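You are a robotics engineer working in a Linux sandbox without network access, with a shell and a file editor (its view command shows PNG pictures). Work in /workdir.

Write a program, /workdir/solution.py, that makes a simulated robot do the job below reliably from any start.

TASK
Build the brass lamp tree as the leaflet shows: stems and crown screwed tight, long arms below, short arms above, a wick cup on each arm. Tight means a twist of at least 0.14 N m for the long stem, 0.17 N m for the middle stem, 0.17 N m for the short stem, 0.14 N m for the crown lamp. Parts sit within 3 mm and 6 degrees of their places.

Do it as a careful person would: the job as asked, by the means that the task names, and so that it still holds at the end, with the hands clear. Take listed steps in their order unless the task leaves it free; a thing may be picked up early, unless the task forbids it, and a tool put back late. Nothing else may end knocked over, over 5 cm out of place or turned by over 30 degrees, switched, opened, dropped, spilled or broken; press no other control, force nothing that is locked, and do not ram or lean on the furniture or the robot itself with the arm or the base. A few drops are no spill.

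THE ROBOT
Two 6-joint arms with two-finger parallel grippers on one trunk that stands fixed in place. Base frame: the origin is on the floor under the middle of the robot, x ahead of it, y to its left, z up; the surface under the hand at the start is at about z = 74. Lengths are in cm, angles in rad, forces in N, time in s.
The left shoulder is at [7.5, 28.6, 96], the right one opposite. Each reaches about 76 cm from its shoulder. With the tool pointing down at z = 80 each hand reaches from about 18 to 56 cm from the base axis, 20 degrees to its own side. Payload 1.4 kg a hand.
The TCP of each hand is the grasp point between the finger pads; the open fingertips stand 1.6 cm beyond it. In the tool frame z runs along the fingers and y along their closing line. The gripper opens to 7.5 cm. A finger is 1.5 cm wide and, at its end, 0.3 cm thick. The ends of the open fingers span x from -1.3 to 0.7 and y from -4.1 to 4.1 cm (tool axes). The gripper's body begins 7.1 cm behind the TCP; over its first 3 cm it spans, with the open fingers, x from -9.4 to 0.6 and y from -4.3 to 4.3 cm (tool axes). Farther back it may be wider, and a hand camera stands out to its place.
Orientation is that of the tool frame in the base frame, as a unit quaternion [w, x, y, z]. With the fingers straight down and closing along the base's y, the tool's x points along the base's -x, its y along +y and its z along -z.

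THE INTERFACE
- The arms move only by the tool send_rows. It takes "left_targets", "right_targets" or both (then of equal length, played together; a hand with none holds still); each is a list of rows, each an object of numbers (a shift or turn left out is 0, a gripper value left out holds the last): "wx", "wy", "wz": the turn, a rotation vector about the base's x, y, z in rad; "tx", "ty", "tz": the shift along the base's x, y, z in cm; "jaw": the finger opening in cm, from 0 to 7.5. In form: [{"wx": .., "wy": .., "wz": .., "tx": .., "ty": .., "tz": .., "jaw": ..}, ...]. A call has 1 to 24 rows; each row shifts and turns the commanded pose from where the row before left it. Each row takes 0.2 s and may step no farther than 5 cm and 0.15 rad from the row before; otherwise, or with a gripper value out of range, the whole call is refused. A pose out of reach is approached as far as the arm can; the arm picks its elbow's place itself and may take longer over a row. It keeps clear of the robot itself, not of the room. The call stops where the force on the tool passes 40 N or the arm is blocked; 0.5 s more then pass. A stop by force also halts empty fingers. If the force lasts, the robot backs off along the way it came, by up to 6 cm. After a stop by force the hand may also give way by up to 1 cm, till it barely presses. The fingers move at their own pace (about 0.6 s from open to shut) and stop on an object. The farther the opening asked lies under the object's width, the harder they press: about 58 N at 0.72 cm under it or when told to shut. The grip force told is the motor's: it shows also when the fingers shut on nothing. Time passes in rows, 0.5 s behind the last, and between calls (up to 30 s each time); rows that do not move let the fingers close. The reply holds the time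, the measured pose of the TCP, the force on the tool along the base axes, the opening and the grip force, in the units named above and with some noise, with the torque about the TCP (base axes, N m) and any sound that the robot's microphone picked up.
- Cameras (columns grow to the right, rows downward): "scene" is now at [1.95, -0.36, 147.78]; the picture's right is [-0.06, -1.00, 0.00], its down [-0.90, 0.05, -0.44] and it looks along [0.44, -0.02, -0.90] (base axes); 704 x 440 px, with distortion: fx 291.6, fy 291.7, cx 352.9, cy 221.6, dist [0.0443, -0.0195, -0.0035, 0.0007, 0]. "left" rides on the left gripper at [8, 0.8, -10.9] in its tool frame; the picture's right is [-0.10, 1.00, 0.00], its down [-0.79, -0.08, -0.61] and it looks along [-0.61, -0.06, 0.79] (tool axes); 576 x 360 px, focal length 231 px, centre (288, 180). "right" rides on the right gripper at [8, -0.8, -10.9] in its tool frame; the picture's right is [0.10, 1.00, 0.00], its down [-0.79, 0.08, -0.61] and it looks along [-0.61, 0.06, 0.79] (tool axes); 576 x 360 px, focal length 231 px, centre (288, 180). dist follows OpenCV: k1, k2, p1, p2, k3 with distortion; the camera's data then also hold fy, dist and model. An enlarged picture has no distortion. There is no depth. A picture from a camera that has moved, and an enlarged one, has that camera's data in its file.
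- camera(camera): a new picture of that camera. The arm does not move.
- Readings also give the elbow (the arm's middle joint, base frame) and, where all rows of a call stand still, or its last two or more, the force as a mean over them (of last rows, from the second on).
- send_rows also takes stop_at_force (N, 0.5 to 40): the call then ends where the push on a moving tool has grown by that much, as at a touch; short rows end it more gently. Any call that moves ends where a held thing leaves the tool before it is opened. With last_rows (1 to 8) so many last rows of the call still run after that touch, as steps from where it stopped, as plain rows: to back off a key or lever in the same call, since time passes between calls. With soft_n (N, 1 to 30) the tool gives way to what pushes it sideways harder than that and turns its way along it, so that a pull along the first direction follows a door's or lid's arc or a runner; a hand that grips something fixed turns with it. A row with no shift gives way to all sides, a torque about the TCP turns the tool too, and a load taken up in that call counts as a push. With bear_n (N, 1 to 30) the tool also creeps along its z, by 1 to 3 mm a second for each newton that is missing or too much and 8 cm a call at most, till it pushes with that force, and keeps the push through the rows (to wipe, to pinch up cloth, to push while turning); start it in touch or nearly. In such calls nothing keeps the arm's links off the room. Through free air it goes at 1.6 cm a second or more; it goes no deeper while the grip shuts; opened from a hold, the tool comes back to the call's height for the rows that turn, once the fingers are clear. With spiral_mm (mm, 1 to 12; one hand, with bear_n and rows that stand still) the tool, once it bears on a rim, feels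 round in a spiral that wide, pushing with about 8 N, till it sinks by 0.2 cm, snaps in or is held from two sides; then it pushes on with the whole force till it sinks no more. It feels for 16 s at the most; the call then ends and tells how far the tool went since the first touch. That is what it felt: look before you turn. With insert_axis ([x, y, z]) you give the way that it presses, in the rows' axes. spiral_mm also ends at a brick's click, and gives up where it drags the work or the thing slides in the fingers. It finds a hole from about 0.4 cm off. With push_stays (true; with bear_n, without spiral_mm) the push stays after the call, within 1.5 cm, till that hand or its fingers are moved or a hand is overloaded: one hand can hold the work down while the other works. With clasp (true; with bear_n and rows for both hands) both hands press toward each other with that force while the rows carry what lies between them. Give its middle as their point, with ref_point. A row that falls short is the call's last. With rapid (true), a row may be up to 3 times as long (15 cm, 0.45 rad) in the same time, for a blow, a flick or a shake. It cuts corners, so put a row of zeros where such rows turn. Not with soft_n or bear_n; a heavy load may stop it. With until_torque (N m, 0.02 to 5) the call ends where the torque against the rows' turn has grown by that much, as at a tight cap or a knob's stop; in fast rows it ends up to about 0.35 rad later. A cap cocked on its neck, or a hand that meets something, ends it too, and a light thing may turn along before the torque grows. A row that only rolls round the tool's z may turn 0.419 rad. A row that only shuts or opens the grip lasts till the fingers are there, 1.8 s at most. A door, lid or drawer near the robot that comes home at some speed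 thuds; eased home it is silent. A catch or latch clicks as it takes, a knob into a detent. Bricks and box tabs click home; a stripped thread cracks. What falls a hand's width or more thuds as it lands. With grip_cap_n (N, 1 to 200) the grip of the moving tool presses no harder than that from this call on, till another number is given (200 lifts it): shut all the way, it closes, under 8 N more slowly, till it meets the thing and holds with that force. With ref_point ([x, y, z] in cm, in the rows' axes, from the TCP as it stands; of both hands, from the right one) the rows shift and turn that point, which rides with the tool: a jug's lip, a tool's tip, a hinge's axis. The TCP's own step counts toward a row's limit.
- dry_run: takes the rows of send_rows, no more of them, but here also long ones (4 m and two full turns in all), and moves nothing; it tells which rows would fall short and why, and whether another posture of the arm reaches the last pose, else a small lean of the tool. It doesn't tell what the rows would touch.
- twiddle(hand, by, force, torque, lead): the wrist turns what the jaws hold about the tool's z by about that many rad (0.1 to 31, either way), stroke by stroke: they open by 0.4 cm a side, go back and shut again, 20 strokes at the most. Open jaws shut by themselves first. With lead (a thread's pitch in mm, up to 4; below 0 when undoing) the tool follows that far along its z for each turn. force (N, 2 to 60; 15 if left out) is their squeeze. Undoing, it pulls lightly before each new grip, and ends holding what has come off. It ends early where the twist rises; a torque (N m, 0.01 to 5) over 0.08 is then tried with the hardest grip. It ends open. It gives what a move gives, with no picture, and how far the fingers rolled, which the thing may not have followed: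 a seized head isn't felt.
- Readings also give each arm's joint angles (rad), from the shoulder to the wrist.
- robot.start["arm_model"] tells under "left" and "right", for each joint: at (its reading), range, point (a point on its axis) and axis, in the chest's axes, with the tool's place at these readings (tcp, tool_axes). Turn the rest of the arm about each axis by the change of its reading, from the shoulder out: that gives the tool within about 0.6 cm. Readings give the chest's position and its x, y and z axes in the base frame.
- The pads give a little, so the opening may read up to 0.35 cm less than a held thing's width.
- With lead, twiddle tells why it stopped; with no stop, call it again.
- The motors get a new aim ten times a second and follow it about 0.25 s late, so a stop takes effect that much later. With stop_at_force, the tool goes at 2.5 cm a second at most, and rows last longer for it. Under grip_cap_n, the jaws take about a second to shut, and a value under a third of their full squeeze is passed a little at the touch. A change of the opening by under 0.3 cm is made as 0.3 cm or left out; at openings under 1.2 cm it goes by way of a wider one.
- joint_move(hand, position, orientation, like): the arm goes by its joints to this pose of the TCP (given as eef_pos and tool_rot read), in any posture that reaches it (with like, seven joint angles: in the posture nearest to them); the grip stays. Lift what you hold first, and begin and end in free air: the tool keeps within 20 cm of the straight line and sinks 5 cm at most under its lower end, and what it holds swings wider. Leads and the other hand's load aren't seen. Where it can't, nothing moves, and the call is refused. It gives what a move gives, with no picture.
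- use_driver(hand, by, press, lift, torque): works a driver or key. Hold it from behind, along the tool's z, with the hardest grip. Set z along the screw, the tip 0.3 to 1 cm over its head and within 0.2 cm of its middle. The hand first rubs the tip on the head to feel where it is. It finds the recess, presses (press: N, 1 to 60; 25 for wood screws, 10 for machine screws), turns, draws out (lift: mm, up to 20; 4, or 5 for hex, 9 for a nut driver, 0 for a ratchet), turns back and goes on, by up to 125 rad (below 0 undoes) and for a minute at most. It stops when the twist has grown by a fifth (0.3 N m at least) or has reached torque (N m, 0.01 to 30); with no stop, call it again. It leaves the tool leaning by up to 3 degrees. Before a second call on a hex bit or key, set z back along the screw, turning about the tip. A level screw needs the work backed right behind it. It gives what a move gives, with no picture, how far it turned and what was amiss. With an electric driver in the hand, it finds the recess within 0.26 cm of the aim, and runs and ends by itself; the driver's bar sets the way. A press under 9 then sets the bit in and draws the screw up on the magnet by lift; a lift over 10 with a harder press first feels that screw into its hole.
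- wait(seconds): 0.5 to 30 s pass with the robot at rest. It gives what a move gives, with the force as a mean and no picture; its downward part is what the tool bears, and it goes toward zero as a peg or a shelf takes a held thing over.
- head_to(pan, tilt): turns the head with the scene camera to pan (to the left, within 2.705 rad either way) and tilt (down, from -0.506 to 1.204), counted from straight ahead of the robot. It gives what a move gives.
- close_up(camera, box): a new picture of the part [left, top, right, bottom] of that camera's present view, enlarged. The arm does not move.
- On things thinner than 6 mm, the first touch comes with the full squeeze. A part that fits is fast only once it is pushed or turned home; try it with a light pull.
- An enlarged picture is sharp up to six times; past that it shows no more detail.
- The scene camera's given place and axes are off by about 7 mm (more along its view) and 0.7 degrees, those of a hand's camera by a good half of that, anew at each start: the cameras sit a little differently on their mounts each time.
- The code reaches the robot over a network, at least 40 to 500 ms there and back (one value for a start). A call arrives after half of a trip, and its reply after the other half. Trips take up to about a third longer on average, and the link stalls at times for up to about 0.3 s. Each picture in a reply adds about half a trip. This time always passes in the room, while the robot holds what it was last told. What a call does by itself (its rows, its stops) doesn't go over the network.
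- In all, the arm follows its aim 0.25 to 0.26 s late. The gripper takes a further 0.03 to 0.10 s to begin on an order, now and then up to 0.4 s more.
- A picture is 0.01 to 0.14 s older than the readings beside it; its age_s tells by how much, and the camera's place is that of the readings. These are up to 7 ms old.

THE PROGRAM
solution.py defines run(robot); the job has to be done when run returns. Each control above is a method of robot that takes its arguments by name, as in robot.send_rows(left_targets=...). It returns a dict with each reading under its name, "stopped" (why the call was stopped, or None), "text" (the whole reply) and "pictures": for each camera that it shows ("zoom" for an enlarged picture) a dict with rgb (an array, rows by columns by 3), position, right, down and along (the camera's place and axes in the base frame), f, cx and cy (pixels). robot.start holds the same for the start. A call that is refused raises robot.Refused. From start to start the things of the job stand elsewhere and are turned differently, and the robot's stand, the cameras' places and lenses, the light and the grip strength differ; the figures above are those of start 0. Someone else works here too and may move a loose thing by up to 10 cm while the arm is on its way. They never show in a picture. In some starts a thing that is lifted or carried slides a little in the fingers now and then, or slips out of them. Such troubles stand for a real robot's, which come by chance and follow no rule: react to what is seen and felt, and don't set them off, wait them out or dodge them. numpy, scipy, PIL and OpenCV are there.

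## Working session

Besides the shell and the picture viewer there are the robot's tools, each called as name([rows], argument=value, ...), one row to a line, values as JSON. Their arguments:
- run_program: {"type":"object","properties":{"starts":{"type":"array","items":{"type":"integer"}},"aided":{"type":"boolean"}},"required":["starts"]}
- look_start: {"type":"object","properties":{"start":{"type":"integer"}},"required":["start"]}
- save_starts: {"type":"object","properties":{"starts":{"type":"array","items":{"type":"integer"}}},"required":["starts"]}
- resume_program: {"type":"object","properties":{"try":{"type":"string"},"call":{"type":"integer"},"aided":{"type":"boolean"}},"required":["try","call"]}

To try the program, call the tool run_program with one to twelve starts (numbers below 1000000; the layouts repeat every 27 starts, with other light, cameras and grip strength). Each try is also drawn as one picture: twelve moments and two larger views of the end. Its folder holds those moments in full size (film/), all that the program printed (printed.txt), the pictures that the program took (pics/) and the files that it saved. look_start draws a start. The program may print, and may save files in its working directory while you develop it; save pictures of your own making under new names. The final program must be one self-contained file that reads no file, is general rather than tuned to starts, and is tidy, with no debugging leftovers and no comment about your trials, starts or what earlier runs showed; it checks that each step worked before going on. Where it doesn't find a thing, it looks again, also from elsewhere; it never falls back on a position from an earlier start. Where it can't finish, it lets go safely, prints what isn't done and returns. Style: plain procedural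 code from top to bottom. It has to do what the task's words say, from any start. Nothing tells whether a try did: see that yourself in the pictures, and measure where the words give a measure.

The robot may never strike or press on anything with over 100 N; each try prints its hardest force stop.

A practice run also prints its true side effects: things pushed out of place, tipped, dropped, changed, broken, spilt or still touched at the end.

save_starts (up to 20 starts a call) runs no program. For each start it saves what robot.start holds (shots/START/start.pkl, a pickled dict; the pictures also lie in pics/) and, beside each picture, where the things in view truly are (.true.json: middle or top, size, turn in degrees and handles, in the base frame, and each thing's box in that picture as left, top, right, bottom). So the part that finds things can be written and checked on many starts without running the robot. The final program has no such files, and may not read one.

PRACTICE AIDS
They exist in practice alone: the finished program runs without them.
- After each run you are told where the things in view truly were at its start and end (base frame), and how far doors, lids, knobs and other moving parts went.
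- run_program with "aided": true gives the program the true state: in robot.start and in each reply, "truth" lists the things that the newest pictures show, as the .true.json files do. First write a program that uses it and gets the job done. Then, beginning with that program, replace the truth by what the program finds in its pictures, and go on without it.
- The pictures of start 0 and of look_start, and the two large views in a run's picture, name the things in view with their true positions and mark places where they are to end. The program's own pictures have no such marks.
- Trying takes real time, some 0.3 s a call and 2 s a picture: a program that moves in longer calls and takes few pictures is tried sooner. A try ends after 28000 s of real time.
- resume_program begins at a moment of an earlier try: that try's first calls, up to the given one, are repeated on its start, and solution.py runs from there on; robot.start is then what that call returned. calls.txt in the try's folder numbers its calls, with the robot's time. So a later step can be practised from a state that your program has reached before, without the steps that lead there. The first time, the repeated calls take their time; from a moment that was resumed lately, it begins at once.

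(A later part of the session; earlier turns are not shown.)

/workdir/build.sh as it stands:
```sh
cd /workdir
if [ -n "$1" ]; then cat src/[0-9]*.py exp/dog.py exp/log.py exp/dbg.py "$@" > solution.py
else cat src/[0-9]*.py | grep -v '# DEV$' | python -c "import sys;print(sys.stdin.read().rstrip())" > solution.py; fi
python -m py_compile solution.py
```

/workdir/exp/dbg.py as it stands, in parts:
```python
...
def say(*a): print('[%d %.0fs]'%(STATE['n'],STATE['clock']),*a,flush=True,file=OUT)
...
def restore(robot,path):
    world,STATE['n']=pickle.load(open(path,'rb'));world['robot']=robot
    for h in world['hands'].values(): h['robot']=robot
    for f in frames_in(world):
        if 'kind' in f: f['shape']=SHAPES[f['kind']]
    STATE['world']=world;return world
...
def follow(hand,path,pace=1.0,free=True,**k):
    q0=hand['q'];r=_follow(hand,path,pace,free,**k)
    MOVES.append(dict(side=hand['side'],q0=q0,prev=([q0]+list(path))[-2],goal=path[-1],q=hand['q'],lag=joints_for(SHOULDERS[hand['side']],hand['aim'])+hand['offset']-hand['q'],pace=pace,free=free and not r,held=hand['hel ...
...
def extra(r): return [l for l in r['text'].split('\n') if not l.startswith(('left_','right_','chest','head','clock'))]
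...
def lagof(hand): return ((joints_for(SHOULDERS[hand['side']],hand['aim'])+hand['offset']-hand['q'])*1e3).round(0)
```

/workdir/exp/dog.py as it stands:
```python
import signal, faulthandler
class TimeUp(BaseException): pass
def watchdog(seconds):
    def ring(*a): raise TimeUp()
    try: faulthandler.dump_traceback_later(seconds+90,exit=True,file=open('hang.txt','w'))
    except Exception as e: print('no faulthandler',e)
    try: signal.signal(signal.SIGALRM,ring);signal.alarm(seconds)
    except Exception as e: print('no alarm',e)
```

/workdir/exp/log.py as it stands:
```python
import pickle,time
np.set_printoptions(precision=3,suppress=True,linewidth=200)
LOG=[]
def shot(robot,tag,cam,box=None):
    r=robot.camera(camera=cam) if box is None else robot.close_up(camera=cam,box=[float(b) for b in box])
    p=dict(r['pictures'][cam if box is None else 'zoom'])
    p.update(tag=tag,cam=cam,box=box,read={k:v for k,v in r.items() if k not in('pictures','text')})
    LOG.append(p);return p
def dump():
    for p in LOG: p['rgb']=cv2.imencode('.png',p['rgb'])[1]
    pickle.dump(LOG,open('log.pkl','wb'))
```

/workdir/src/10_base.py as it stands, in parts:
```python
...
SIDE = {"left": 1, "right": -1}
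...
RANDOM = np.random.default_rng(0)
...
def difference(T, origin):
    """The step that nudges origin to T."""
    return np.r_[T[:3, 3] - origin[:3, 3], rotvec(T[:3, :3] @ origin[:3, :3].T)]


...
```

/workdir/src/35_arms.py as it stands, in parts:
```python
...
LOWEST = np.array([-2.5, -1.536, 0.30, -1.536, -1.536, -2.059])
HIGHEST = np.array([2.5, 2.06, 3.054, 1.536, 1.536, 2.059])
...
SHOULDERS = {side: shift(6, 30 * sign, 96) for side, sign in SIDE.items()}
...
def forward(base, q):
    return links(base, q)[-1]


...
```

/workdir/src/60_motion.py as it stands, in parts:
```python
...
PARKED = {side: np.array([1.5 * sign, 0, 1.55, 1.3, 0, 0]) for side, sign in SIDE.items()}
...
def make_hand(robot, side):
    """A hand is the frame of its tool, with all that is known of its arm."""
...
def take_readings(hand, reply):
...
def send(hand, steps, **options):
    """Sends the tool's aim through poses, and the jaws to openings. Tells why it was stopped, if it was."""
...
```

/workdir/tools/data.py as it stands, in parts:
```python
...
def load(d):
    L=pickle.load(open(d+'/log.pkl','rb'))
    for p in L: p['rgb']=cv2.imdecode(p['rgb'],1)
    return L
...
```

```bash
cd /workdir && grep -v "  refit\|  home\|  watch\|CREEP\|stroke 0 8" runs/022_start10/log.txt | cut -c1-260; grep -c CREEP runs/022_start10/log.txt
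```

```text
[42 76s] SITE right [29.9 -7.3] D 32.0 crowd 1.2 cost 5.3 [ 35.  31. 103.]
[42 76s] SAVED w42
[42 76s] PICK the cup right [28.8 -3.3 75.5] up 1.00 w 3.90 lean 9 cost 1.09
[50 93s]   jaw 3.8
[52 95s] SET DOWN [ 33.7 -51.9  74. ] up 1.00
[60 109s] PICK the foot right [41.5 -6.4 76.4] up 1.00 w 2.58 lean 0 cost 0.00
[71 130s]   jaw 2.65
[73 133s] SET DOWN [29.9 -7.3 74. ] up 1.00
[81 146s] SAVED w81
[81 146s] PICK the long stem right [46.8  2.9 75.3] up -0.10 w 2.78 lean 33 cost 0.37
[87 158s]   jaw 2.7
[90 167s] INSERT long stem lean 63
[116 200s]   over [-0.9 -3.2  0.9] [  1. -23.  -6.] tcp [30.78 -8.08 82.59] jaw 2.70 F [2.3, 0.1, -3.1] M [0.05, 0.02, -0.02]
[117 203s]   down [ 0.7 -0.1 -4. ] [-5. -2. -6.] tcp [30.53 -8.17 82.09] jaw 2.67 F [-2.2, -0.8, 0.0] M [-0.02, 0.03, -0.03]
[118 205s]   pushed [-0.6  0.3 -6. ] [-2. -2. -2.] tcp [30.6  -8.3  81.89] jaw 2.67 F [-6.9, 2.3, 2.7] M [-0.1, -0.17, -0.03]
[123 208s] SEAT long stem [-0.1 -0.1  5.1] [-1. -1. -2.]
[128 219s] SEAT long stem [-0.3  0.   5. ] [ 1. -5. -2.]
[143 283s]   stroke 0 65 0.33 tcp [30.1  -7.67 84.36] jaw 2.10 F [4.0, 3.6, 0.6] M [-0.02, -0.15, 0.11] [ -5. -21.  10.   0.  15.  21.] 
[145 286s]   stroke 65 76 0.39 tcp [30.04 -7.75 84.35] jaw 2.10 F [4.5, 3.3, 1.1] M [-0.08, -0.06, 0.1] [ -6. -24.  14.  -8.  20.  19.] [('lamp foot', [74.0, 78.8], 123.0, 0), ('four-slot', [74.0, 75.8], 7.0, 0), ('three-slo', [74.0, 75.8], -136.0, 0)]
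[147 288s]   stroke 76 83 0.41 tcp [29.82 -7.61 84.35] jaw 2.10 F [5.9, 3.2, -0.1] M [-0.31, 0.16, 0.09] [  9. -22.  12. -10.  16.  15.] [('lamp foot', [74.0, 78.8], 123.0, 0), ('four-slot', [74.0, 75.8], 7.0, 0), ('three-slo', [74.0, 75.8], -136.0, 0)]
[150 297s]   stroke 0 11 0.41 tcp [29.75 -7.6  84.26] jaw 2.08 F [-2.0, -2.9, 0.1] M [-0.26, 0.36, 0.14] [ -7.  10. -21.  12.   1.  27.] [('lamp foot', [74.0, 78.8], 123.0, 0), ('four-slot', [74.0, 75.8], 7.0, 0), ('three-slo', [74.0, 75.8], -136.0, 0)]
[152 299s]   stroke 11 22 0.42 tcp [29.84 -7.55 84.25] jaw 2.08 F [-4.1, -4.8, -0.4] M [-0.07, 0.23, 0.08] [ -4.  11. -20.  15.  -2.  24.] [('lamp foot', [74.0, 78.8], 123.0, 0), ('four-slot', [74.0, 75.8], 7.0, 0), ('three-slo', [74.0, 75.8], -136.0, 0)]
[154 302s]   stroke 22 33 0.43 tcp [29.9  -7.56 84.27] jaw 2.08 F [-2.8, -3.7, -0.2] M [-0.06, 0.34, 0.12] [ -5.  12. -20.  17.   0.  25.] [('lamp foot', [74.0, 78.8], 123.0, 0), ('four-slot', [74.0, 75.8], 7.0, 0), ('three-slo', [74.0, 75.8], -136.0, 0)]
[156 305s]   stroke 33 44 0.45 tcp [30.02 -7.53 84.33] jaw 2.08 F [4.3, 3.2, 0.6] M [0.1, 0.13, 0.08] [ -5. -24.  11.  -1.   5.  25.] [('lamp foot', [74.0, 78.8], 123.0, 0), ('four-slot', [74.0, 75.8], 7.0, 0), ('three-slo', [74.0, 75.8], -136.0, 0)]
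[158 308s]   stroke 44 55 0.46 tcp [30.06 -7.58 84.31] jaw 2.08 F [4.1, 2.7, 0.4] M [0.3, -0.18, 0.09] [ -7. -22.  10.   1.  13.  24.] [('lamp foot', [74.0, 78.8], 123.0, 0), ('four-slot', [74.0, 75.8], 7.0, 0), ('three-slo', [74.0, 75.8], -136.0, 0)]
[160 310s]   stroke 55 66 0.47 tcp [30.06 -7.67 84.3 ] jaw 2.08 F [5.0, 3.6, 0.5] M [-0.14, -0.12, 0.08] [ -5. -23.  12.  -4.  13.  22.] [('lamp foot', [74.0, 78.8], 123.0, 0), ('four-slot', [74.0, 75.8], 7.0, 0), ('three-slo', [74.0, 75.8], -136.0, 0)]
[162 313s]   stroke 66 77 0.48 tcp [29.94 -7.67 84.27] jaw 2.08 F [4.1, 3.1, 0.9] M [-0.11, -0.17, 0.09] [  1. -26.  16. -10.  19.  25.] [('lamp foot', [74.0, 78.8], 123.0, 0), ('four-slot', [74.0, 75.8], 7.0, 0), ('three-slo', [74.0, 75.8], -136.0, 0)]
[164 316s]   stroke 77 83 0.49 tcp [29.83 -7.6  84.27] jaw 2.08 F [4.7, 0.4, 0.4] M [0.06, -0.18, 0.2] [ 11. -20.   8.  -2.  13.  28.] [('lamp foot', [74.0, 78.8], 123.0, 0), ('four-slot', [74.0, 75.8], 7.0, 0), ('three-slo', [74.0, 75.8], -136.0, 0)]
[167 324s]   stroke 0 11 0.50 tcp [29.69 -7.48 84.18] jaw 2.10 F [-2.9, -3.5, 0.7] M [-0.17, 0.02, 0.5] [ -9.  16. -28.  16.  -3.  59.] [('lamp foot', [74.0, 78.8], 121.0, 0), ('four-slot', [74.0, 75.8], 7.0, 0), ('three-slo', [74.0, 75.8], -136.0, 0)]
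[169 327s]   stroke 11 22 0.50 tcp [29.75 -7.32 84.12] jaw 2.08 F [-3.2, -4.0, -0.7] M [-0.17, 0.11, 0.3] [-10.  11. -22.  20.  -8.  50.] [('lamp foot', [74.0, 78.8], 111.0, 0), ('four-slot', [74.0, 75.8], 7.0, 0), ('three-slo', [74.0, 75.8], -136.0, 0)]
[175 340s] FOOT [0.79 0.79] [ 2.   0.8 -0. ]
[178 340s] SEAT long stem [-0.2  0.  -0.2] [ 3. -2.  0.]
[178 340s] SAVED w178
[178 340s] PICK the four-slot hub right [ 39.1 -26.5  74.9] up 1.00 w 5.40 lean 1 cost 0.02
[185 354s]   jaw 5.22
[187 356s] INSERT four-slot hub lean 1
[211 385s]   over [ 1.1 -1.2  5.1] [  5. -16.  -1.] tcp [29.83 -7.61 89.76] jaw 5.22 F [0.1, -1.1, -3.3] M [-0.01, 0.05, 0.01]
[212 390s]   down [-1.   1.2 -7.5] [-23.  10.   2.] tcp [29.65 -7.76 88.51] jaw 5.22 F [-0.2, -2.4, -1.3] M [-0.01, 0.03, -0.01]
[213 393s]   pushed [ -0.6  -0.2 -29. ] [-10.   7.   6.] tcp [29.77 -7.74 86.36] jaw 5.20 F [3.2, 3.7, 8.5] M [-0.04, 0.12, -0.08]
[218 396s] SEAT four-slot hub [-0.1  0.5 -0.1] [1. 2. 5.]
[218 396s] SAVED w218
[218 396s] PICK the middle stem right [46.1 15.3 75.2] up -0.08 w 2.36 lean 42 cost 0.42
[226 416s]   jaw 2.3
[231 434s] INSERT middle stem lean 53
[257 468s]   over [ 0.  -1.2  4.3] [ -8. -23.   5.] tcp [30.12 -8.49 90.94] jaw 2.30 F [2.5, -0.5, -1.1] M [0.07, 0.02, 0.0]
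[258 471s]   down [ 0.3  1.5 -6. ] [-10.  13.   3.] tcp [29.98 -8.53 89.91] jaw 2.30 F [-1.1, 1.1, 0.8] M [-0.03, -0.08, -0.03]
[259 472s]   pushed [ 0.   0.6 -6.3] [ 9. 11. -5.] tcp [30.05 -8.6  89.85] jaw 2.30 F [2.0, -0.5, 3.8] M [-0.23, 0.09, 0.04]
[264 476s] SEAT middle stem [0.1 0.  4.9] [ 2. -2. -5.]
[269 488s] SEAT middle stem [-0.   0.1  4.9] [ 4. -1. -5.]
[284 551s]   stroke 0 64 0.33 tcp [30.   -7.45 91.63] jaw 2.10 F [4.0, 2.5, 1.5] M [0.2, -0.26, 0.08] [ -8. -15.  12.  -7.  16.  22.] 
[286 553s]   stroke 64 75 0.39 tcp [29.95 -7.54 91.61] jaw 2.10 F [3.8, 4.4, 2.5] M [-0.13, -0.12, 0.05] [ -7. -14.   9.  -8.  19.  18.] [('lamp foot', [74.0, 78.8], 112.0, 0), ('four-slot', [84.2, 86.0], 136.0, 0), ('three-slo', [74.0, 75.8], -136.0, 0)]
[288 556s]   stroke 75 83 0.40 tcp [29.8 -7.4 91.6] jaw 2.10 F [4.7, 2.4, 1.7] M [-0.27, -0.02, 0.08] [  2. -14.   9. -10.  12.   7.] [('lamp foot', [74.0, 78.8], 112.0, 0), ('four-slot', [84.2, 86.0], 136.0, 0), ('three-slo', [74.0, 75.8], -136.0, 0)]
[291 565s]   stroke 0 11 0.41 tcp [29.79 -7.44 91.52] jaw 2.08 F [-1.6, -4.1, 0.8] M [-0.22, 0.52, 0.13] [ -5.  12. -24.   9.   4.  17.] [('lamp foot', [74.0, 78.8], 112.0, 0), ('four-slot', [84.2, 86.0], 136.0, 0), ('three-slo', [74.0, 75.8], -136.0, 0)]
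[293 567s]   stroke 11 22 0.42 tcp [29.76 -7.41 91.48] jaw 2.08 F [-2.8, -4.0, -0.7] M [-0.17, 0.51, 0.1] [ -8.  14. -27.  12.   4.  25.] [('lamp foot', [74.0, 78.8], 112.0, 0), ('four-slot', [84.2, 86.0], 136.0, 0), ('three-slo', [74.0, 75.8], -136.0, 0)]
[295 570s]   stroke 22 33 0.43 tcp [29.83 -7.41 91.48] jaw 2.08 F [-2.9, -6.1, 0.3] M [0.15, 0.19, 0.08] [ -5.  13. -24.  13.   2.  21.] [('lamp foot', [74.0, 78.8], 112.0, 0), ('four-slot', [84.2, 86.0], 136.0, 0), ('three-slo', [74.0, 75.8], -136.0, 0)]
[297 573s]   stroke 33 44 0.45 tcp [29.92 -7.37 91.51] jaw 2.08 F [5.0, 3.4, 2.0] M [0.05, 0.23, 0.12] [ -5. -20.  11.  -8.   5.  18.] [('lamp foot', [74.0, 78.8], 112.0, 0), ('four-slot', [84.2, 86.0], 136.0, 0), ('three-slo', [74.0, 75.8], -136.0, 0)]
[299 576s]   stroke 44 55 0.46 tcp [29.94 -7.42 91.54] jaw 2.08 F [6.1, 5.3, 3.2] M [-0.18, 0.15, 0.07] [ -6. -16.   8.  -6.  10.  14.] [('lamp foot', [74.0, 78.8], 112.0, 0), ('four-slot', [84.2, 86.0], 136.0, 0), ('three-slo', [74.0, 75.8], -136.0, 0)]
[301 578s]   stroke 55 66 0.47 tcp [29.97 -7.46 91.53] jaw 2.08 F [4.7, 3.7, 3.1] M [-0.03, -0.03, 0.12] [ -8. -16.  11.  -8.  16.  14.] [('lamp foot', [74.0, 78.8], 112.0, 0), ('four-slot', [84.2, 86.0], 136.0, 0), ('three-slo', [74.0, 75.8], -136.0, 0)]
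[303 581s]   stroke 66 77 0.48 tcp [29.86 -7.44 91.52] jaw 2.08 F [5.7, 2.5, 3.6] M [-0.26, 0.11, 0.1] [ -4. -14.   9.  -9.  17.   8.] [('lamp foot', [74.0, 78.8], 112.0, 0), ('four-slot', [84.2, 86.0], 136.0, 0), ('three-slo', [74.0, 75.8], -136.0, 0)]
[305 584s]   stroke 77 83 0.49 tcp [29.78 -7.38 91.51] jaw 2.08 F [5.3, 1.8, 1.3] M [-0.06, -0.19, 0.09] [  3. -13.   7.  -8.   9.   7.] [('lamp foot', [74.0, 78.8], 112.0, 0), ('four-slot', [84.2, 86.0], 136.0, 0), ('three-slo', [74.0, 75.8], -136.0, 0)]
[308 592s]   stroke 0 11 0.49 tcp [29.77 -7.41 91.4 ] jaw 2.10 F [-2.5, -5.3, 0.0] M [0.15, 0.07, 0.45] [ -4.  14. -27.   9.  -1.  45.] [('lamp foot', [74.0, 78.8], 112.0, 0), ('four-slot', [84.2, 86.0], 136.0, 0), ('three-slo', [74.0, 75.8], -136.0, 0)]
[310 595s]   stroke 11 22 0.49 tcp [29.66 -7.07 91.4 ] jaw 2.08 F [-3.5, -4.1, 0.3] M [-0.17, 0.22, 0.66] [-17.  13. -25.  11.  -3.  72.] [('lamp foot', [74.0, 78.8], 104.0, 0), ('four-slot', [84.2, 86.0], 128.0, 0), ('three-slo', [74.0, 75.8], -136.0, 0)]
[316 608s] FOOT [0.7 0.7] [ 1.4  1.9 -0.1]
[317 608s] HUB four-slot hub yaw 82.8 [('four-slot', [84.2, 86.0], 128.0, 0)]
[320 608s] SEAT middle stem [-0.3  0.2 -0.2] [ 0. -3. -0.]
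[320 608s] SAVED w320
[320 608s] PICK the three-slot hub right [34.  12.1 74.9] up 1.00 w 5.00 lean 5 cost 0.05
[330 633s]   jaw 4.83
[335 649s] INSERT three-slot hub lean 5
[360 682s]   over [ 0.3 -0.2  3.7] [ 15. -13.  -5.] tcp [29.46 -6.85 96.92] jaw 4.83 F [-0.2, -0.1, -2.8] M [0.01, -0.04, 0.08]
[361 685s]   down [-0.7  0.4 -6.4] [-12.   7.  -6.] tcp [29.51 -6.89 95.9 ] jaw 4.83 F [-1.4, -2.5, -2.5] M [0.01, 0.0, -0.02]
[362 688s]   pushed [  1.3  -0.1 -28.4] [-1.  2.  6.] tcp [29.4  -6.73 93.7 ] jaw 4.83 F [1.8, 3.1, 5.0] M [-0.07, 0.12, -0.03]
[367 692s] SEAT three-slot hub [ 0.3  0.3 -0.1] [3. 4. 0.]
[367 692s] SAVED w367
[367 692s] PICK the short stem right [38.9 21.4 75.1] up 0.03 w 2.16 lean 21 cost 1.04
[370 704s] TROUBLE the short stem is not where it was
[370 704s] SAVED t370
[388 722s] FOOT [0.88 0.88] [ 1.5  0.1 -0. ]
[391 732s] FOOT [0.87 0.87] [-0. -0.  0.]
[392 732s] HUB four-slot hub yaw 83.0 [('four-slot', [84.2, 86.0], 128.0, 0)]
[393 732s] HUB three-slot hub yaw 128.0 [('three-slo', [91.4, 93.2], 38.0, 0)]
[406 739s] SURVEY ['short stem'] [('short stem', array([32., 22., 75.]), np.float64(0.85))] [[82. 47. 75.]]
[408 751s]   closer short stem [32.4 22.3 75.3] 0.91 [0.85 0.67] [122.  70.]
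[408 751s]   closer short stem [32.4 22.3 75.3] 0.85 [0.85 0.68] [122.  70.]
[408 751s] SAVED w408
[408 751s] PICK the short stem right [32.4 22.3 75.3] up 0.06 w 2.16 lean 16 cost 0.73
[422 782s]   jaw 2.05
[427 800s] INSERT short stem lean 81
[456 838s]   over [-0.2  0.   4.8] [  7. -20.  -3.] tcp [30.09 -8.65 98.34] jaw 2.05 F [-0.1, 0.4, -1.9] M [0.1, 0.02, -0.04]
[457 841s]   down [-0.3 -0.  -5.1] [ 2. 14. -4.] tcp [30.22 -8.65 97.35] jaw 2.05 F [-5.1, 4.5, 2.2] M [-0.06, -0.09, 0.03]
[458 843s]   pushed [ 0.   0.4 -5.5] [ 2. 11. -1.] tcp [30.17 -8.61 97.31] jaw 2.05 F [0.5, -1.1, 4.7] M [-0.04, 0.12, 0.01]
[463 847s] SEAT short stem [-0.   0.   4.8] [-3. -2. -1.]
[468 859s] SEAT short stem [-0.1  0.   4.9] [ 3.  1. -1.]
[483 922s]   stroke 0 60 0.33 tcp [30.11 -7.23 97.1 ] jaw 2.05 F [4.3, 3.7, 3.4] M [0.13, -0.17, 0.13] [ -3. -17.  13.   5.  13.  27.] 
[485 925s]   stroke 60 71 0.39 tcp [30.06 -7.35 97.07] jaw 2.05 F [5.1, 3.0, 3.1] M [-0.01, -0.06, 0.12] [ -2. -14.   8.   7.  18.  24.] [('lamp foot', [74.0, 78.8], 104.0, 0), ('four-slot', [84.2, 86.0], 128.0, 0), ('three-slo', [91.4, 93.2], 38.0, 0)]
[487 927s]   stroke 71 82 0.40 tcp [29.85 -7.28 97.05] jaw 2.05 F [4.3, 1.6, 3.0] M [-0.01, -0.36, 0.09] [  9. -16.  11.  -1.  18.  23.] [('lamp foot', [74.0, 78.8], 104.0, 0), ('four-slot', [84.2, 86.0], 128.0, 0), ('three-slo', [91.4, 93.2], 38.0, 0)]
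[490 936s]   stroke 0 11 0.41 tcp [29.73 -7.22 97.03] jaw 2.08 F [-2.9, -4.3, 0.1] M [-0.06, 0.15, 0.06] [  0.  17. -18.  11.  -5.  18.] [('lamp foot', [74.0, 78.8], 104.0, 0), ('four-slot', [84.2, 86.0], 128.0, 0), ('three-slo', [91.4, 93.2], 38.0, 0)]
[492 938s]   stroke 11 22 0.42 tcp [29.77 -7.16 96.99] jaw 2.08 F [-2.2, -4.1, 0.2] M [-0.19, 0.47, 0.09] [ -4.  22. -25.  19.  -1.  31.] [('lamp foot', [74.0, 78.8], 104.0, 0), ('four-slot', [84.2, 86.0], 128.0, 0), ('three-slo', [91.4, 93.2], 38.0, 0)]
[494 941s]   stroke 22 33 0.43 tcp [29.84 -7.19 96.98] jaw 2.08 F [-3.9, -4.2, 0.3] M [-0.04, 0.22, 0.1] [ -1.  21. -22.  20.  -1.  23.] [('lamp foot', [74.0, 78.8], 104.0, 0), ('four-slot', [84.2, 86.0], 128.0, 0), ('three-slo', [91.4, 93.2], 38.0, 0)]
[496 944s]   stroke 33 44 0.44 tcp [29.94 -7.14 97.06] jaw 2.08 F [6.1, 4.8, 3.0] M [-0.02, 0.05, 0.11] [ -3. -20.  14.  -1.   3.  22.] [('lamp foot', [74.0, 78.8], 104.0, 0), ('four-slot', [84.2, 86.0], 128.0, 0), ('three-slo', [91.4, 93.2], 38.0, 0)]
[498 947s]   stroke 44 55 0.46 tcp [29.97 -7.19 97.08] jaw 2.08 F [5.5, 5.1, 3.3] M [-0.05, -0.03, 0.1] [ -5. -14.   9.   5.  12.  20.] [('lamp foot', [74.0, 78.8], 104.0, 0), ('four-slot', [84.2, 86.0], 128.0, 0), ('three-slo', [91.4, 93.2], 38.0, 0)]
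[500 950s]   stroke 55 66 0.47 tcp [29.97 -7.28 97.02] jaw 2.08 F [5.2, 4.9, 3.9] M [-0.29, 0.03, 0.06] [ -5. -15.  10.   3.  16.  17.] [('lamp foot', [74.0, 78.8], 104.0, 0), ('four-slot', [84.2, 86.0], 128.0, 0), ('three-slo', [91.4, 93.2], 38.0, 0)]
[502 952s]   stroke 66 77 0.48 tcp [29.89 -7.27 97.05] jaw 2.08 F [5.2, 3.8, 2.8] M [-0.09, -0.04, 0.07] [  0. -17.  15.  -4.  19.  22.] [('lamp foot', [74.0, 78.8], 104.0, 0), ('four-slot', [84.2, 86.0], 128.0, 0), ('three-slo', [91.4, 93.2], 38.0, 0)]
[504 955s]   stroke 77 83 0.49 tcp [29.76 -7.2  97.01] jaw 2.08 F [5.6, 2.7, 3.4] M [-0.14, -0.04, 0.09] [  9. -12.   6.   2.   9.  16.] [('lamp foot', [74.0, 78.8], 104.0, 0), ('four-slot', [84.2, 86.0], 128.0, 0), ('three-slo', [91.4, 93.2], 38.0, 0)]
[507 963s]   stroke 0 11 0.49 tcp [29.68 -7.12 96.96] jaw 2.05 F [-3.8, -4.5, 0.3] M [-0.06, 0.12, 0.44] [ -3.  22. -24.  12.  -7.  53.] [('lamp foot', [74.0, 78.8], 104.0, 0), ('four-slot', [84.2, 86.0], 128.0, 0), ('three-slo', [91.4, 93.2], 37.0, 0)]
[509 966s]   stroke 11 22 0.49 tcp [29.72 -6.99 96.94] jaw 2.08 F [-4.1, -3.7, 0.3] M [-0.12, 0.11, 0.54] [-12.  19. -21.  13.  -0.  69.] [('lamp foot', [74.0, 78.8], 104.0, 0), ('four-slot', [84.2, 86.0], 127.0, 0), ('three-slo', [91.4, 93.2], 29.0, 0)]
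[515 979s] FOOT [0.77 0.77] [ 2.  -0.7 -0. ]
[516 979s] HUB four-slot hub yaw 82.6 [('four-slot', [84.2, 86.0], 127.0, 0)]
[517 979s] HUB three-slot hub yaw 119.4 [('three-slo', [91.4, 93.2], 29.0, 0)]
[520 979s] SEAT short stem [ 0.  -0.1 -0.1] [-2.  0.  0.]
[520 979s] SAVED w520
[520 979s] PICK the long arm right [ 46.6 -24.4  74.9] up -0.09 w 0.88 lean 15 cost 2.06
[529 1000s]   jaw 0.7
[531 1003s] INSERT long arm lean 84
[532 1010s] NOPATH 1
[568 1068s]   over [-433.6  283.6  285.8] [2235. 1019. 1922.] tcp [ 68.67 -40.81 110.22] jaw 0.70 F [0.6, 2.3, -3.2] M [-0.08, 0.05, 0.01]
[577 1107s]   down [-388.3  416.   128. ] [-2390.  -597. -1932.] tcp [ 62.1  -52.76  94.46] jaw 0.70 F [0.3, 0.2, 1.7] M [0.04, 0.13, -0.1]
[604 1139s]   over [-325.3  620.9  285.8] [1779.   62. 2508.] tcp [ 55.68 -71.89 111.69] jaw 0.70 F [1.6, 0.3, -1.5] M [0.03, 0.12, -0.08]
[611 1171s]   down [-314.2  649.    18.6] [-2238.   106. -2149.] tcp [ 52.8  -74.06  84.15] jaw 0.70 F [1.4, -0.2, 1.7] M [0.06, 0.02, -0.03]
[637 1222s]   over [-12.1 679.1 330. ] [-2101.   863. -1435.] tcp [ 21.95 -70.75 116.68] jaw 0.70 F [-3.6, 3.6, -7.0] M [-0.23, -0.29, 0.0]
[646 1258s]   down [-14.8 732.    1.8] [-2120.  1296.  -468.] tcp [ 20.36 -75.24  85.61] jaw 0.70 F [-2.3, 1.4, 2.3] M [0.03, -0.07, -0.03]
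[657 1281s] TROUBLE row 1 steps farther than a row can; nothing moved
[657 1281s] SAVED t657
[658 1283s] TROUBLE row 1 steps farther than a row can; nothing moved
[658 1283s] SAVED t658
[659 1284s] TROUBLE row 1 steps farther than a row can; nothing moved
[659 1284s] SAVED t659
[660 1286s] TROUBLE row 1 steps farther than a row can; nothing moved
[660 1286s] SAVED t660
[661 1288s] TROUBLE row 1 steps farther than a row can; nothing moved
[661 1288s] SAVED t661
[662 1289s] TROUBLE row 1 steps farther than a row can; nothing moved
[662 1289s] SAVED t662
[663 1291s] TROUBLE row 1 steps farther than a row can; nothing moved
[663 1291s] SAVED t663
[663 1291s] cpu 46
5
```

```bash
cd /workdir && grep "  home\|PICK\|INSERT\|SET DOWN" runs/022_start10/log.txt | cut -c1-130 | sed -n '14,34p;70,90p'; grep "  home" runs/022_start4/log.txt | tail -8; cat tools/lagfit.py
```

```text
[83 152s]   home 0 [ 1.1 -1.6 -5.5] -> [ 1.1 -1.6 -5.5] [22. -5.  2.]
[86 157s]   home 1 [ 0.8 -0.9  0.8] -> [0.5 0.4 0.4] [-3.  1. -1.]
[88 161s]   home 0 [1.  1.3 2.2] -> [1.  1.3 2.2] [ 3. -5.  1.]
[90 167s] INSERT long stem lean 63
[96 177s]   home 1 [-2.3  0.2 -3. ] -> [ 0.4  1.6 -0.1] [ 8.  6. -3.]
[100 183s]   home 4 [ 3.1  2.4 -4.6] -> [-0.   0.1 -0.6] [-3.  8.  4.]
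[106 189s]   home 3 [ 0.6 -0.  -0.8] -> [-0.3 -0.1  0.7] [4. 8. 7.]
[116 200s]   home 7 [-1.4 -0.4  0. ] -> [-0.8 -1.   2.5] [ 3. 11.  6.]
[128 219s]   home 0 [ 1.7 -0.4 -6.7] -> [ 1.7 -0.4 -6.7] [ -6. -24.   9.]
[178 340s] PICK the four-slot hub right [ 39.1 -26.5  74.9] up 1.00 w 5.40 lean 1 cost 0.02
[181 348s]   home 1 [-2.7  1.2 -9.1] -> [-1.2 -0.3  0.5] [ 0. 10.  3.]
[184 352s]   home 1 [ 1.3 -0.6  0.5] -> [ 0.  1. -0.] [5. 5. 3.]
[186 356s]   home 0 [ 2.8 -0.1  0.8] -> [ 2.8 -0.1  0.8] [ -2. -10.   0.]
[187 356s] INSERT four-slot hub lean 1
[192 365s]   home 1 [-6.3 -5.6 -6.5] -> [-1.9  0.2  1.7] [-4.  1.  9.]
[199 375s]   home 7 [-1.1  1.2 -2.8] -> [-1.8 -0.7 -1.3] [ 1. 12. -0.]
[208 385s]   home 6 [ 0.1 -0.8 -0.5] -> [-0.  -0.2 -0.1] [ 6.  5. -1.]
[218 396s] PICK the middle stem right [46.1 15.3 75.2] up -0.08 w 2.36 lean 42 cost 0.42
[222 410s]   home 1 [-1.6  3.2 -3.3] -> [0.  2.7 1.7] [-2. -2.  5.]
[225 415s]   home 1 [-0.5 -3.6  0.1] -> [ 0.8 -0.7  0.3] [ 7.  2. -0.]
[227 419s]   home 0 [-1.  -0.8 -3. ] -> [-1.  -0.8 -3. ] [-2.  4.  2.]
[586 1122s]   home 7 [-271.9  592.  -273.3] -> [-257.6  611.  -298.5] [-1782.   -43. -2489.]
[595 1130s]   home 7 [-258.7  611.  -298.3] -> [-255.8  637.  -273.6] [-1784.   -39. -2476.]
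[604 1139s]   home 7 [-255.3  637.6 -273.8] -> [-241.6  657.6 -282. ] [-1755.   -56. -2522.]
[619 1189s]   home 7 [-197.3  703.2  -71.5] -> [  59.   293.8 -128.2] [ 743. -149.  770.]
[628 1207s]   home 7 [  59.   293.1 -129.7] -> [  79.9  516.2 -254.4] [1637. -361.  989.]
[637 1222s]   home 7 [  82.1  517.8 -255.2] -> [  74.9  673.9 -327.5] [2095. -875. 1454.]
[654 1277s]   home 7 [104.3 755.7 -57.1] -> [ 224.9  465.5 -416.6] [1642. -197. 2043.]
[212 350s]   home 7 [  0.6  -6.9 -10.7] -> [-0.1 -6.6 -7.7] [-58. -53.  95.]
[221 362s]   home 7 [ 8.  -0.   4.1] -> [-0.3 -5.1 -9.3] [-57. -47.  96.]
[277 427s]   home 7 [  7.  -12.1 -17.6] -> [ 0.9 -6.4 -2.6] [-84. -49.  70.]
[286 439s]   home 7 [ 1.8 -3.2 -6.1] -> [ -4.6 -12.1 -17.1] [-106.  -29.   79.]
[342 507s]   home 7 [  9.9 -11.7 -20.5] -> [ 1.1 -6.2 -5.1] [-76. -36.  81.]
[351 519s]   home 7 [ 1.8 -2.3 -2.5] -> [-0.9 -7.4 -6.3] [-86. -17.  92.]
[410 576s]   home 7 [ 64.9 -91.   17.7] -> [ 67.9 -94.5  19.4] [-242.  -85. -102.]
[420 583s]   home 7 [ 68.5 -95.3 -10.6] -> [ 73.6 -99.3  -9.7] [-286. -119. -100.]
import pickle,glob,sys
exec(open('/workdir/solution.py').read().split('import signal')[0]);sys.path.insert(0,'/workdir/tools');from plot import plot,grid
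np.set_printoptions(precision=2,suppress=True,linewidth=220)
rows=[]
for r,f in enumerate(sorted(sum([glob.glob('/workdir/runs/%s*/moves.pkl'%a) for a in sys.argv[1:]],[]))):
    for m in pickle.load(open(f,'rb')):
        if not m['free']: continue
        want,got=m['goal']-m['prev'],m['q']-m['prev']
        W=WEIGHTS[m['held']] if m['held'] else 0
        lev=sag_levers(m['q']);fr=links(np.eye(4),m['q'])
        elbow=(fr[2]-fr[1])[:2,3]@fr[0][:2,0];wr=(fr[3]-fr[2])[:2,3]@fr[0][:2,0]
        for j in range(6):
            if 0.003<abs(got[j]) and abs(want[j])<0.09 and want[j]*got[j]>0 and abs(want[j])>.0006:
                rows.append((2*r+(m['side']=='left'),j,np.sign(want[j]),m['lag'][j]*1e3,lev[j],-W*jacobian(np.eye(4),m['q'])[2,j],elbow,wr,abs(got[j])*1e3))
D=np.array(rows);ims=[]
for j in range(6):
    d=D[D[:,1]==j];s=d[:,2];y=d[:,3]
    A=np.c_[np.ones(len(d)),s,d[:,4],s*abs(d[:,4]),d[:,5],s*abs(d[:,5])]
    w=np.ones(len(d))
    for _ in range(8):
        c=np.linalg.lstsq(A*w[:,None],y*w,rcond=1e-6)[0];e=y-A@c;w=1/np.sqrt(1+(e/5)**2)
    print(j,len(d),'bias,fric,bias/lev,fric/lev,bias/load,fric/load',c,'mad %.1f'%np.median(abs(e)),'by run',np.array([np.median(e[d[:,0]==r]) for r in np.unique(d[:,0])]).round(0),np.array([np.median((e*s)[d[:,0]==r]) for r in np.unique(d[:,0])]).round(0))
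    ims.append(plot([(d[s==k,4]+1e-3*np.random.randn((s==k).sum()),(y-A[:,4:]@c[4:])[s==k]) for k in(1,-1)],'j%d'%j,lines=False))
grid(ims,3,'/workdir/pics/m.png')
```

```bash
cd /workdir && cat > tools/mv.py <<'E'
import pickle,sys,numpy as np
np.set_printoptions(precision=0,suppress=True,linewidth=200,formatter={'float':lambda x:'%5.0f'%x})
M=pickle.load(open('/workdir/runs/%s/moves.pkl'%sys.argv[1],'rb'))
for m in M:
    if int(sys.argv[2])<=m['n']<=int(sys.argv[3]): print(m['n'],'F' if m['free'] else '-','step',1e3*(m['goal']-m['prev']),'miss',1e3*(m['q']-m['goal']),'lag',1e3*m['lag'],*(['q',100*m['q']] if len(sys.argv)>4 else []))
E
python tools/mv.py 022_start10 187 213; python tools/mv.py 022_start10 531 552 q
```

```text
188 - step [  154   132  -100    -2   137  -422] miss [    1     5    -1   -26     6     3] lag [    7     4   -30    26     2   -14]
192 F step [    6    -6    38   -11    -5     0] miss [   -6     3     3    -9     2     2] lag [   14   -38     1     9   -20     1]
193 F step [    6    -9    22   -24     0    -3] miss [    5     8    -2    -2     1     1] lag [   11   -45     3     8    -6   -13]
194 F step [    0    -6     0     4    -8     0] miss [   -1    -6     0     1     5     1] lag [    5   -41   -15    29   -25     0]
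195 F step [    0     6     0    -2    -3     0] miss [   -0    -3     0    -3    -4     0] lag [    4     9   -15    11   -19     1]
196 F step [    0     3     0     3     5     0] miss [    1    -2     1     2     6     0] lag [    2    11   -15    30     1     1]
197 F step [    0     0     0    -2    -8     0] miss [    0    -0    -2     1    -0     0] lag [    3   -13   -12     8   -22     2]
198 F step [    0     4     0     0     0     0] miss [    1     3     1     1     0     0] lag [    2    10   -16    18   -10     1]
199 F step [    0    -5     0    -2    -2     0] miss [   -1    -3    -2    -3    -3     0] lag [    4   -37   -12    11   -19     1]
203 F step [    0     0     0     2    -2    -5] miss [    0     1     0     5     2     2] lag [    3   -14   -15    27   -22   -14]
204 F step [    0     0     0    -6    -3     0] miss [   -0     0    -0     1    -4     1] lag [    4   -13   -14     5   -20    -1]
205 F step [    0    -2     0     0     6    -5] miss [   -0     0    -0     0     1     2] lag [    3   -38   -14    16     1   -16]
206 F step [    0     0     0     0     0    -5] miss [    1     2     0    -0    -2     3] lag [    2   -15   -14    17    -8   -19]
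207 F step [    0     0     0    -1     0     0] miss [   -0    -0     0     1     0     0] lag [    3   -13   -15     4   -10    -3]
208 F step [    0     0     0    -2     0     0] miss [    0    -0    -0    -0    -0     2] lag [    3   -13   -14     2   -10    -4]
212 - step [    0    41     0     0     0     0] miss [    1    -0     2    -4     2    -2] lag [    2    12   -16    21   -12    -0]
213 - step [   -2     8    38   -58     4    -1] miss [   -0     7   -19    25    -1    -7] lag [   -5    16    29   -34     8   -12]
532 - step [ 1209  -271  -925   153  1401  1723] miss [    2    -2   -11    14    -3     1] lag [    6   -18   -12     8    13    15] q [  150    -0   154   131    -0     0]
534 - step [   70   156   -32  -269   -62   149] miss [ -117  -279  -118  1130  -142  -917] lag [  124   285   101 -1150   122   934] q [   17    -2   275     0   117   -34]
537 F step [   92   139    80  -200   200   200] miss [ -169  -197   -59   371  -329  -486] lag [  177   205    71  -389   351   504] q [    9    -7   277    17   104   -63]
538 F step [  157   194   -61  -200   200   200] miss [ -116  -154   111  -101  -328  -247] lag [  151   191  -120    57   378   292] q [   13    -3   282   -13    91   -67]
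539 F step [   88    82  -188   172   200   200] miss [  -48   -62   100  -164  -314  -173] lag [  107   125  -138   175   389   244] q [   17    -1   273   -12    80   -65]
540 F step [   16    13  -134   200   200   200] miss [   -0    -5    66  -145  -312  -167] lag [   80    90  -129   180   407   256] q [   19    -1   266    -7    69   -61]
541 F step [  -27   -41   -90   200   200   200] miss [   28   -22    33  -159  -345  -157] lag [   13    49  -121   218   439   246] q [   19    -7   261    -2    54   -57]
542 F step [  -49   -91   -50   200   200   200] miss [   41    39     9  -163  -372  -161] lag [  -25    -7  -106   245   465   250] q [   18   -12   256     1    37   -53]
543 F step [  -60  -191   -30   200   200   200] miss [   57    89     9  -207  -403  -175] lag [  -66   -80  -109   293   495   263] q [   18   -22   254     0    17   -51]
544 F step [  -42  -200     0   200   200   200] miss [   49   152    32  -276  -431  -190] lag [  -82  -168   -98   361   520   279] q [   18   -27   257    -7    -6   -50]
545 F step [   24  -200   -69   200   200   200] miss [   42   195    34  -368  -427  -237] lag [  -63  -236  -137   452   514   325] q [   25   -28   254   -24   -29   -53]
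546 F step [  157  -200     0   200   200   200] miss [  -31   262    43  -495  -375  -286] lag [  -14  -327  -109   578   461   374] q [   38   -21   258   -54   -47   -62]
547 F step [  200  -200    80   200   200   200] miss [  -51   418    50  -704  -316  -336] lag [   30  -511   -80   786   401   424] q [   52     0   271  -104   -58   -76]
548 F step [  200  -200   200   200   200   200] miss [ -241   523  -293  -592  -250  -397] lag [  245  -615   253   674   335   485] q [   48    33   262  -143   -63   -95]
549 F step [  200  -200   200   200   200   200] miss [ -215   223  -247  -221  -211  -226] lag [  245  -319   232   303   297   313] q [   47    35   257  -145   -64   -98]
550 F step [  200  -200   200   200   200   200] miss [ -232   238  -287  -203  -226  -237] lag [  289  -334   299   285   312   324] q [   44    39   249  -145   -67  -102]
```

```bash
cd /workdir && python tools/mv.py 022_start4 200 214 q; python tools/mv.py 022_start4 222 226 q;  python tools/mv.py 022_start4 243 268 q; python tools/mv.py 022_start10 521 534 q; sed -n '531,537p' runs/022_start10/calls.txt; grep -rn "dry_run" exp/*.py | head -5
```

```text
202 - step [ 2381   693 -1215  1430   183 -1340] miss [   12     0    -3    -2    -2     9] lag [   -4    17   -21    13    15   -19] q [  151     0   155   130    -0     1]
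204 - step [   95   432  -400   -35   -59    75] miss [    4    41   -75    15   -38   188] lag [    5     3    47   -30    18  -172] q [   95   124    69    53    -3    19]
206 F step [   -4     0    34   -21    37  -190] miss [   -6     0   -62    24   -31   191] lag [   -2    -3    83   -42    46  -201] q [   94   124    66    53    -2    19]
207 F step [    5     0    61   -20    34  -191] miss [    2     3   -45     8    -5   164] lag [    9    -6    92   -49    43  -201] q [   95   125    67    52     1    17]
208 F step [    0     0    37     0     0  -165] miss [   -2    -1     2     3    -4   144] lag [    5    -2    69   -24    23  -204] q [   95   125    71    52     0    14]
209 F step [    0     0     0    -5     9  -143] miss [   -1     1   -25     2    -4   124] lag [    4    -3    60   -50    47  -206] q [   95   125    69    52     1    13]
210 F step [    0     0    24     0     7  -124] miss [   -2     0   -14     1     5   121] lag [    5    -3    84   -23    41  -203] q [   94   125    70    52     2    12]
211 F step [    5     0    13     0   -13  -120] miss [    1    -1     2     1   -22   116] lag [    9    -2    79   -24    18  -199] q [   95   125    71    52    -2    12]
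212 F step [    0     0     0    -4    20  -116] miss [   -3     1   -19    -1     2   120] lag [    6    -4    64   -48    46  -203] q [   95   125    69    51     1    12]
214 F step [    2    19    28   -38     1   -61] miss [    1    -4    22    -2     3   125] lag [    8    36    57   -46    44  -207] q [   95   128    78    43     1    12]
226 - step [   -0    -9   -21    31     0    -0] miss [   -1    29   -35    30    -4   117] lag [    2   -66    73   -36    41  -174] q [   92   125    65    56    -1    47]
244 - step [  -61  -361  1054   -71  1031   816] miss [   53  -121   -27    67   -38   267] lag [  -60   105    44   -91    54  -255] q [ -150   -53   257   132    97   126]
247 - step [   -5   531 -1022   -22  -971 -1263] miss [   19   -31   -16    16   -42   213] lag [  -26    52    -5   -32    35  -227] q [ -148    -3   153   132    -4    21]
264 - step [-2138   981  -273   -38   550   828] miss [  -14     6    -1   -14    -7     2] lag [    7    18   -17    -9    20    14] q [  -64    99   127   125    54    84]
267 - step [ 2141  -988   277    53  -541  -838] miss [    6   -13    13    -1     4     3] lag [    2   -11     4    22   -15   -13] q [  151    -1   156   130     0     0]
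522 - step [  578   739  -630  -347 -1307 -2710] miss [   -2    10   -10    -6     8     3] lag [   10    16   -10   -10   -17   -13] q [   36    64   180    66   -24  -142]
524 F step [   -4     7    23   -26    24   -19] miss [   -2    -1    -0    -5     5     3] lag [   -5    21    13   -12    11   -13] q [   36    65   182    63   -21  -143]
526 F step [   -4    34     8   -36     3    -2] miss [    3     5    -6     1    -0     1] lag [   -8    16    18   -14    12   -13] q [   35    72   184    56   -20  -144]
527 F step [   -4     0     0     5     3     0] miss [   -3    -2     1     8     4     0] lag [   -4    -4     1     9     8     0] q [   34    72   184    57   -20  -144]
528 F step [    0     0     0    -8     2    -4] miss [    1    -0    -1     0    -0    -3] lag [    1    -5     2   -16     9   -10] q [   35    72   184    56   -19  -144]
530 F step [   -0   -40   -16    56     0    -0] miss [   -1     1     0     3    -0     0] lag [    3   -32   -19     8    -8     2] q [   35    64   181    67   -20  -144]
532 - step [ 1209  -271  -925   153  1401  1723] miss [    2    -2   -11    14    -3     1] lag [    6   -18   -12     8    13    15] q [  150    -0   154   131    -0     0]
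534 - step [   70   156   -32  -269   -62   149] miss [ -117  -279  -118  1130  -142  -917] lag [  124   285   101 -1150   122   934] q [   17    -2   275     0   117   -34]
531 1003.2 s close_up
532 1009.5 s send_rows
533 1014.6 s send_rows
534 1015.8 s send_rows
535 1016.1 s close_up
536 1016.7 s close_up
537 1018.6 s send_rows
exp/e1.py:21:    r=robot.dry_run(right_targets=[dict(tx=40)])
```

```bash
cd /workdir && cat > exp/e10.py <<'E'
LIMIT=600
def trial(robot):
    say(robot.start['text'])
    world=restore(robot,'/workdir/runs/022_start4/w200.pkl');hand=world['hands']['right']
    take_readings(hand,robot.start);say(hand['q'])
    r=robot.dry_run(right_targets=[dict(tx=1),dict(tx=60)]);say({k:v for k,v in r.items() if k!='truth'})
    r=robot.dry_run(right_targets=[dict(tz=1)]);say({k:v for k,v in r.items() if k!='truth'})
    r=robot.wait(seconds=2);take_readings(hand,r);say(hand['q'])
E
bash build.sh exp/e10.py
```

```text
(no output)
```

resume_program(try="022_start4", call=203)

```text
start 4: the program ran to its end; ended at 341 s after 3 calls; force stops 0; side effects: none; picture: runs/023_start4/film.png
truly, at the start (base frame, cm): lamp foot middle [43.4, -5.0, 76.4], turned -179.0 degrees; four-slot hub middle [44.4, 22.2, 74.9], turned 80.0 degrees; long lamp arm middle [53.7, -21.6, 75.9], turned -20.0 degrees; wick cup middle [42.4, -15.6, 75.4], turned 66.0 degrees; long lamp arm middle [67.0, -27.4, 75.4], turned -110.0 degrees; wick cup middle [31.9, -32.7, 75.4], turned -21.0 degrees; long lamp arm middle [55.6, -41.3, 76.2], turned -118.0 degrees; wick cup middle [46.3, -29.1, 75.4], turned 100.0 degrees; long lamp arm middle [67.8, -43.4, 75.4], turned 112.0 degrees; wick cup middle [32.3, -51.7, 75.4], turned -94.0 degrees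; three-slot hub middle [32.0, 2.1, 74.9], turned -164.0 degrees; short lamp arm middle [43.6, -52.1, 75.2], turned 89.0 degrees; wick cup middle [61.7, -0.8, 75.4], turned -129.0 degrees; short lamp arm middle [51.8, -54.6, 75.2], turned 102.0 degrees; wick cup middle [33.2, -5.1, 75.4], turned 159.0 degrees; short lamp arm middle [56.2, -51.7, 75.2], turned 100.0 degrees
truly, at the end (base frame, cm): lamp foot middle [34.2, -36.8, 76.4], turned -81.0 degrees; four-slot hub middle [44.4, 22.2, 74.9], turned 80.0 degrees; long lamp arm middle [53.7, -21.6, 75.9], turned -20.0 degrees; wick cup middle [42.4, -15.6, 75.4], turned 66.0 degrees; long lamp arm middle [67.0, -27.4, 75.4], turned -110.0 degrees; wick cup middle [35.2, -13.6, 75.4], turned 127.0 degrees; long lamp arm middle [55.6, -41.3, 76.2], turned -118.0 degrees; wick cup middle [46.3, -29.1, 75.4], turned 100.0 degrees; long lamp arm middle [67.8, -43.4, 75.4], turned 112.0 degrees; wick cup middle [32.3, -51.7, 75.4], turned -94.0 degrees; three-slot hub middle [32.0, 2.1, 74.9], turned -164.0 degrees; short lamp arm middle [43.6, -52.1, 75.2], turned 89.0 degrees; wick cup middle [61.7, -0.8, 75.4], turned -129.0 degrees; short lamp arm middle [51.8, -54.6, 75.2], turned 102.0 degrees; wick cup middle [33.2, -5.1, 75.4], turned 159.0 degrees; short lamp arm middle [56.2, -51.7, 75.2], turned 100.0 degrees
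```

```bash
cd /workdir; cat runs/023*/log.txt
```

```text
[0 0s] clock: 337.9
left_eef_pos: [7.51, 59.31, 104.87]
left_tool_rot: [0.111, -0.652, 0.743, 0.107]
left_contact_force: [-0.9, -5.7, -5.0]
left_mean force: [-0.37, -5.34, -5.13]
left_wrist_torque: [0.1, -0.03, -0.12]
left_gripper_width: 7.49
left_grip_force: 0.0
left_joint angles: [-1.513, -0.003, 0.0, 1.546, 1.29, 1.562, -0.072]
left_elbow: [6.12, 31.89, 122.39]
right_eef_pos: [43.46, 23.89, 81.98]
right_tool_rot: [0.315, -0.336, 0.864, 0.204]
right_contact_force: [-6.4, -10.1, 0.1]
right_mean force: [-6.92, -9.85, -0.21]
right_wrist_torque: [-0.02, -0.02, 0.11]
right_gripper_width: 6.69
right_grip_force: 0.2
right_joint angles: [0.951, 1.232, 0.0, 0.681, 0.459, 1.574, 0.208]
right_elbow: [21.61, -8.09, 104.79]
right joints allow a turn about the tool's z of: [1.745, -2.269]
chest position: [-0.01, -0.02, 95.98]
chest axes: [[1.0, 0.0, 0.0], [0.0, 1.0, 0.0], [0.0, 0.0, 1.0]]
head pan, tilt: [0.0, 1.002]
[200 0s] [ 0.951  1.244  0.685  0.528 -0.029  0.192]
[201 0s] {'stopped': None, 'text': 'right hand would fall short: row 2 (row 2: the arm is stretched; short by 58.9 cm and 0.0 rad; no clear posture reaches the last pose from here)', 'right hand would fall short': 'row 2 (row 2: the arm is stretched; short by 58.9 cm and 0.0 rad; no clear posture reaches the last pose from here)', 'pictures': {}}
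[202 0s] {'stopped': None, 'text': 'every row is in reach', 'every row is in reach': '', 'pictures': {}}
[203 341s] [ 0.951  1.244  0.685  0.528 -0.029  0.192]
[203 341s] cpu 1
```

```bash
cd /workdir && python tools/mv.py 022_start4 186 200 q; python - <<'E'
import pickle,numpy as np
np.set_printoptions(precision=3,suppress=True,linewidth=200)
s=pickle.load(open('/workdir/shots/0/start.pkl','rb'))
for h in ('right',):
    m=s['arm_model'][h]; print(m)
E
```

```text
186 - step [   -3   -30    37    -6    -0   197] miss [   -6     0    -5     2   -10   -26] lag [    4   -23    18   -16     7    43] q [  -43    16   222    77    -1   156]
188 - step [    9   -30    34    -4     0   209] miss [   -1    -5     2    -4    -8   -33] lag [   17   -18    11   -10     6    50] q [  -41    10   229    76    -1   192]
190 - step [  -11   -46    52    -6    -0  -311] miss [    0    -2     2    -6     1     7] lag [   -3   -20    11    -7    -2   -13] q [  -12    10   229    76     0  -194]
191 - step [   -3    31   -36     6    -0   197] miss [    5     1     0     9     1   -58] lag [   -7    16   -23     7    -3    75] q [  -10    19   219    78     0  -145]
194 F step [   -0   -27   -36    62    -0    -0] miss [    2    -5     1     5     0     0] lag [    5   -18   -24    12    -2     5] q [  -10    12   213    91     0  -145]
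195 - step [  157   -20   161   258   -90   -17] miss [  -50    -3   -69   -92    45    29] lag [   61   -10    84   107   -61   -37] q [  109  -104   269   131   -99  -149]
{'at': [0.52918, 0.24836, 0.0, 1.52018, 1.37357, 1.55666, 0.51452], 'range': [[-2.58309, 3.01942], [-1.53589, 2.05949], [0.0, 0.0], [0.03491, 3.05433], [-1.53589, 1.53589], [0.03491, 3.10669], [-2.05949, 2.05949]], 'point': [[6.0, -30.0, -4.09], [7.73, -28.99, 0.0], [7.73, -28.99, 0.0], [13.33, -25.71, 25.59], [35.08, -12.99, 26.66], [38.49, -11.0, 19.26], [35.05, -12.95, 15.73]], 'axis': [[0.0, 0.0, 1.0], [-0.5048, 0.8632, 0.0], [0.0, 0.0, 0.0], [-0.5048, 0.8632, 0.0], [-0.5048, 0.8632, 0.0], [-0.8632, -0.5048, 0.0005], [-0.0076, 0.0119, -0.9999]], 'slides': [False, False, False, False, False, False, False], 'tcp': [30.55, -12.86, 2.66], 'tool_axes': [[-0.9999, -0.0146, 0.0074], [-0.0146, 0.9998, 0.012], [-0.0076, 0.0119, -0.9999]]}
```

```bash
cd /workdir && cat > exp/e10.py <<'E'
LIMIT=560
def trial(robot):
    hands={s:make_hand(robot,s) for s in SIDE};t0=time.time()
    for s,h in hands.items(): follow(h,[PARKED[s]],free=False)
    hand=hands['right'];q0=np.array([0,.2,1.5,1.0,0,0]);follow(hand,[q0],free=False);out=[];B=SHOULDERS['right']
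    for k in range(1500):
        if time.time()-t0>420: break
        for _ in range(1000):
            q=RANDOM.uniform(np.maximum(LOWEST,[-1.7,-1.1,0,-9,-9,-9])+.02,np.minimum(HIGHEST,[1.6,9,9,9,9,9])-.02);T=forward(B,q)
            if T[2,3]>75 and T[2,3]<135 and T[0,3]>0 and q[1]+q[2]+q[3]>.5: break
        aim=hand['aim'];rows=[];qs=np.linspace(q0,q,21)[1:]
        for T in forward(B,qs):
            rows.append(dict(zip(("tx", "ty", "tz", "wx", "wy", "wz"), difference(T, aim).tolist())));aim=T
        out.append((qs,robot.dry_run(right_targets=rows)['text']))
    pickle.dump(out,open('dry.pkl','wb'))
    follow(hand,[np.array([1.14,-1.04,2.76,1.4,-1.04,-1.5])],free=False,may_stop=True);say(hand['reply']['text'],hand['q'],lagof(hand),list(hand['reply']))
    send(hand,[hand['aim']]*3);say(extra(hand['reply']),hand['q'],lagof(hand))
    follow(hand,[q0],free=False,may_stop=True);say(extra(hand['reply']),hand['q'],lagof(hand))
E
bash build.sh exp/e10.py
```

```text
(no output)
```

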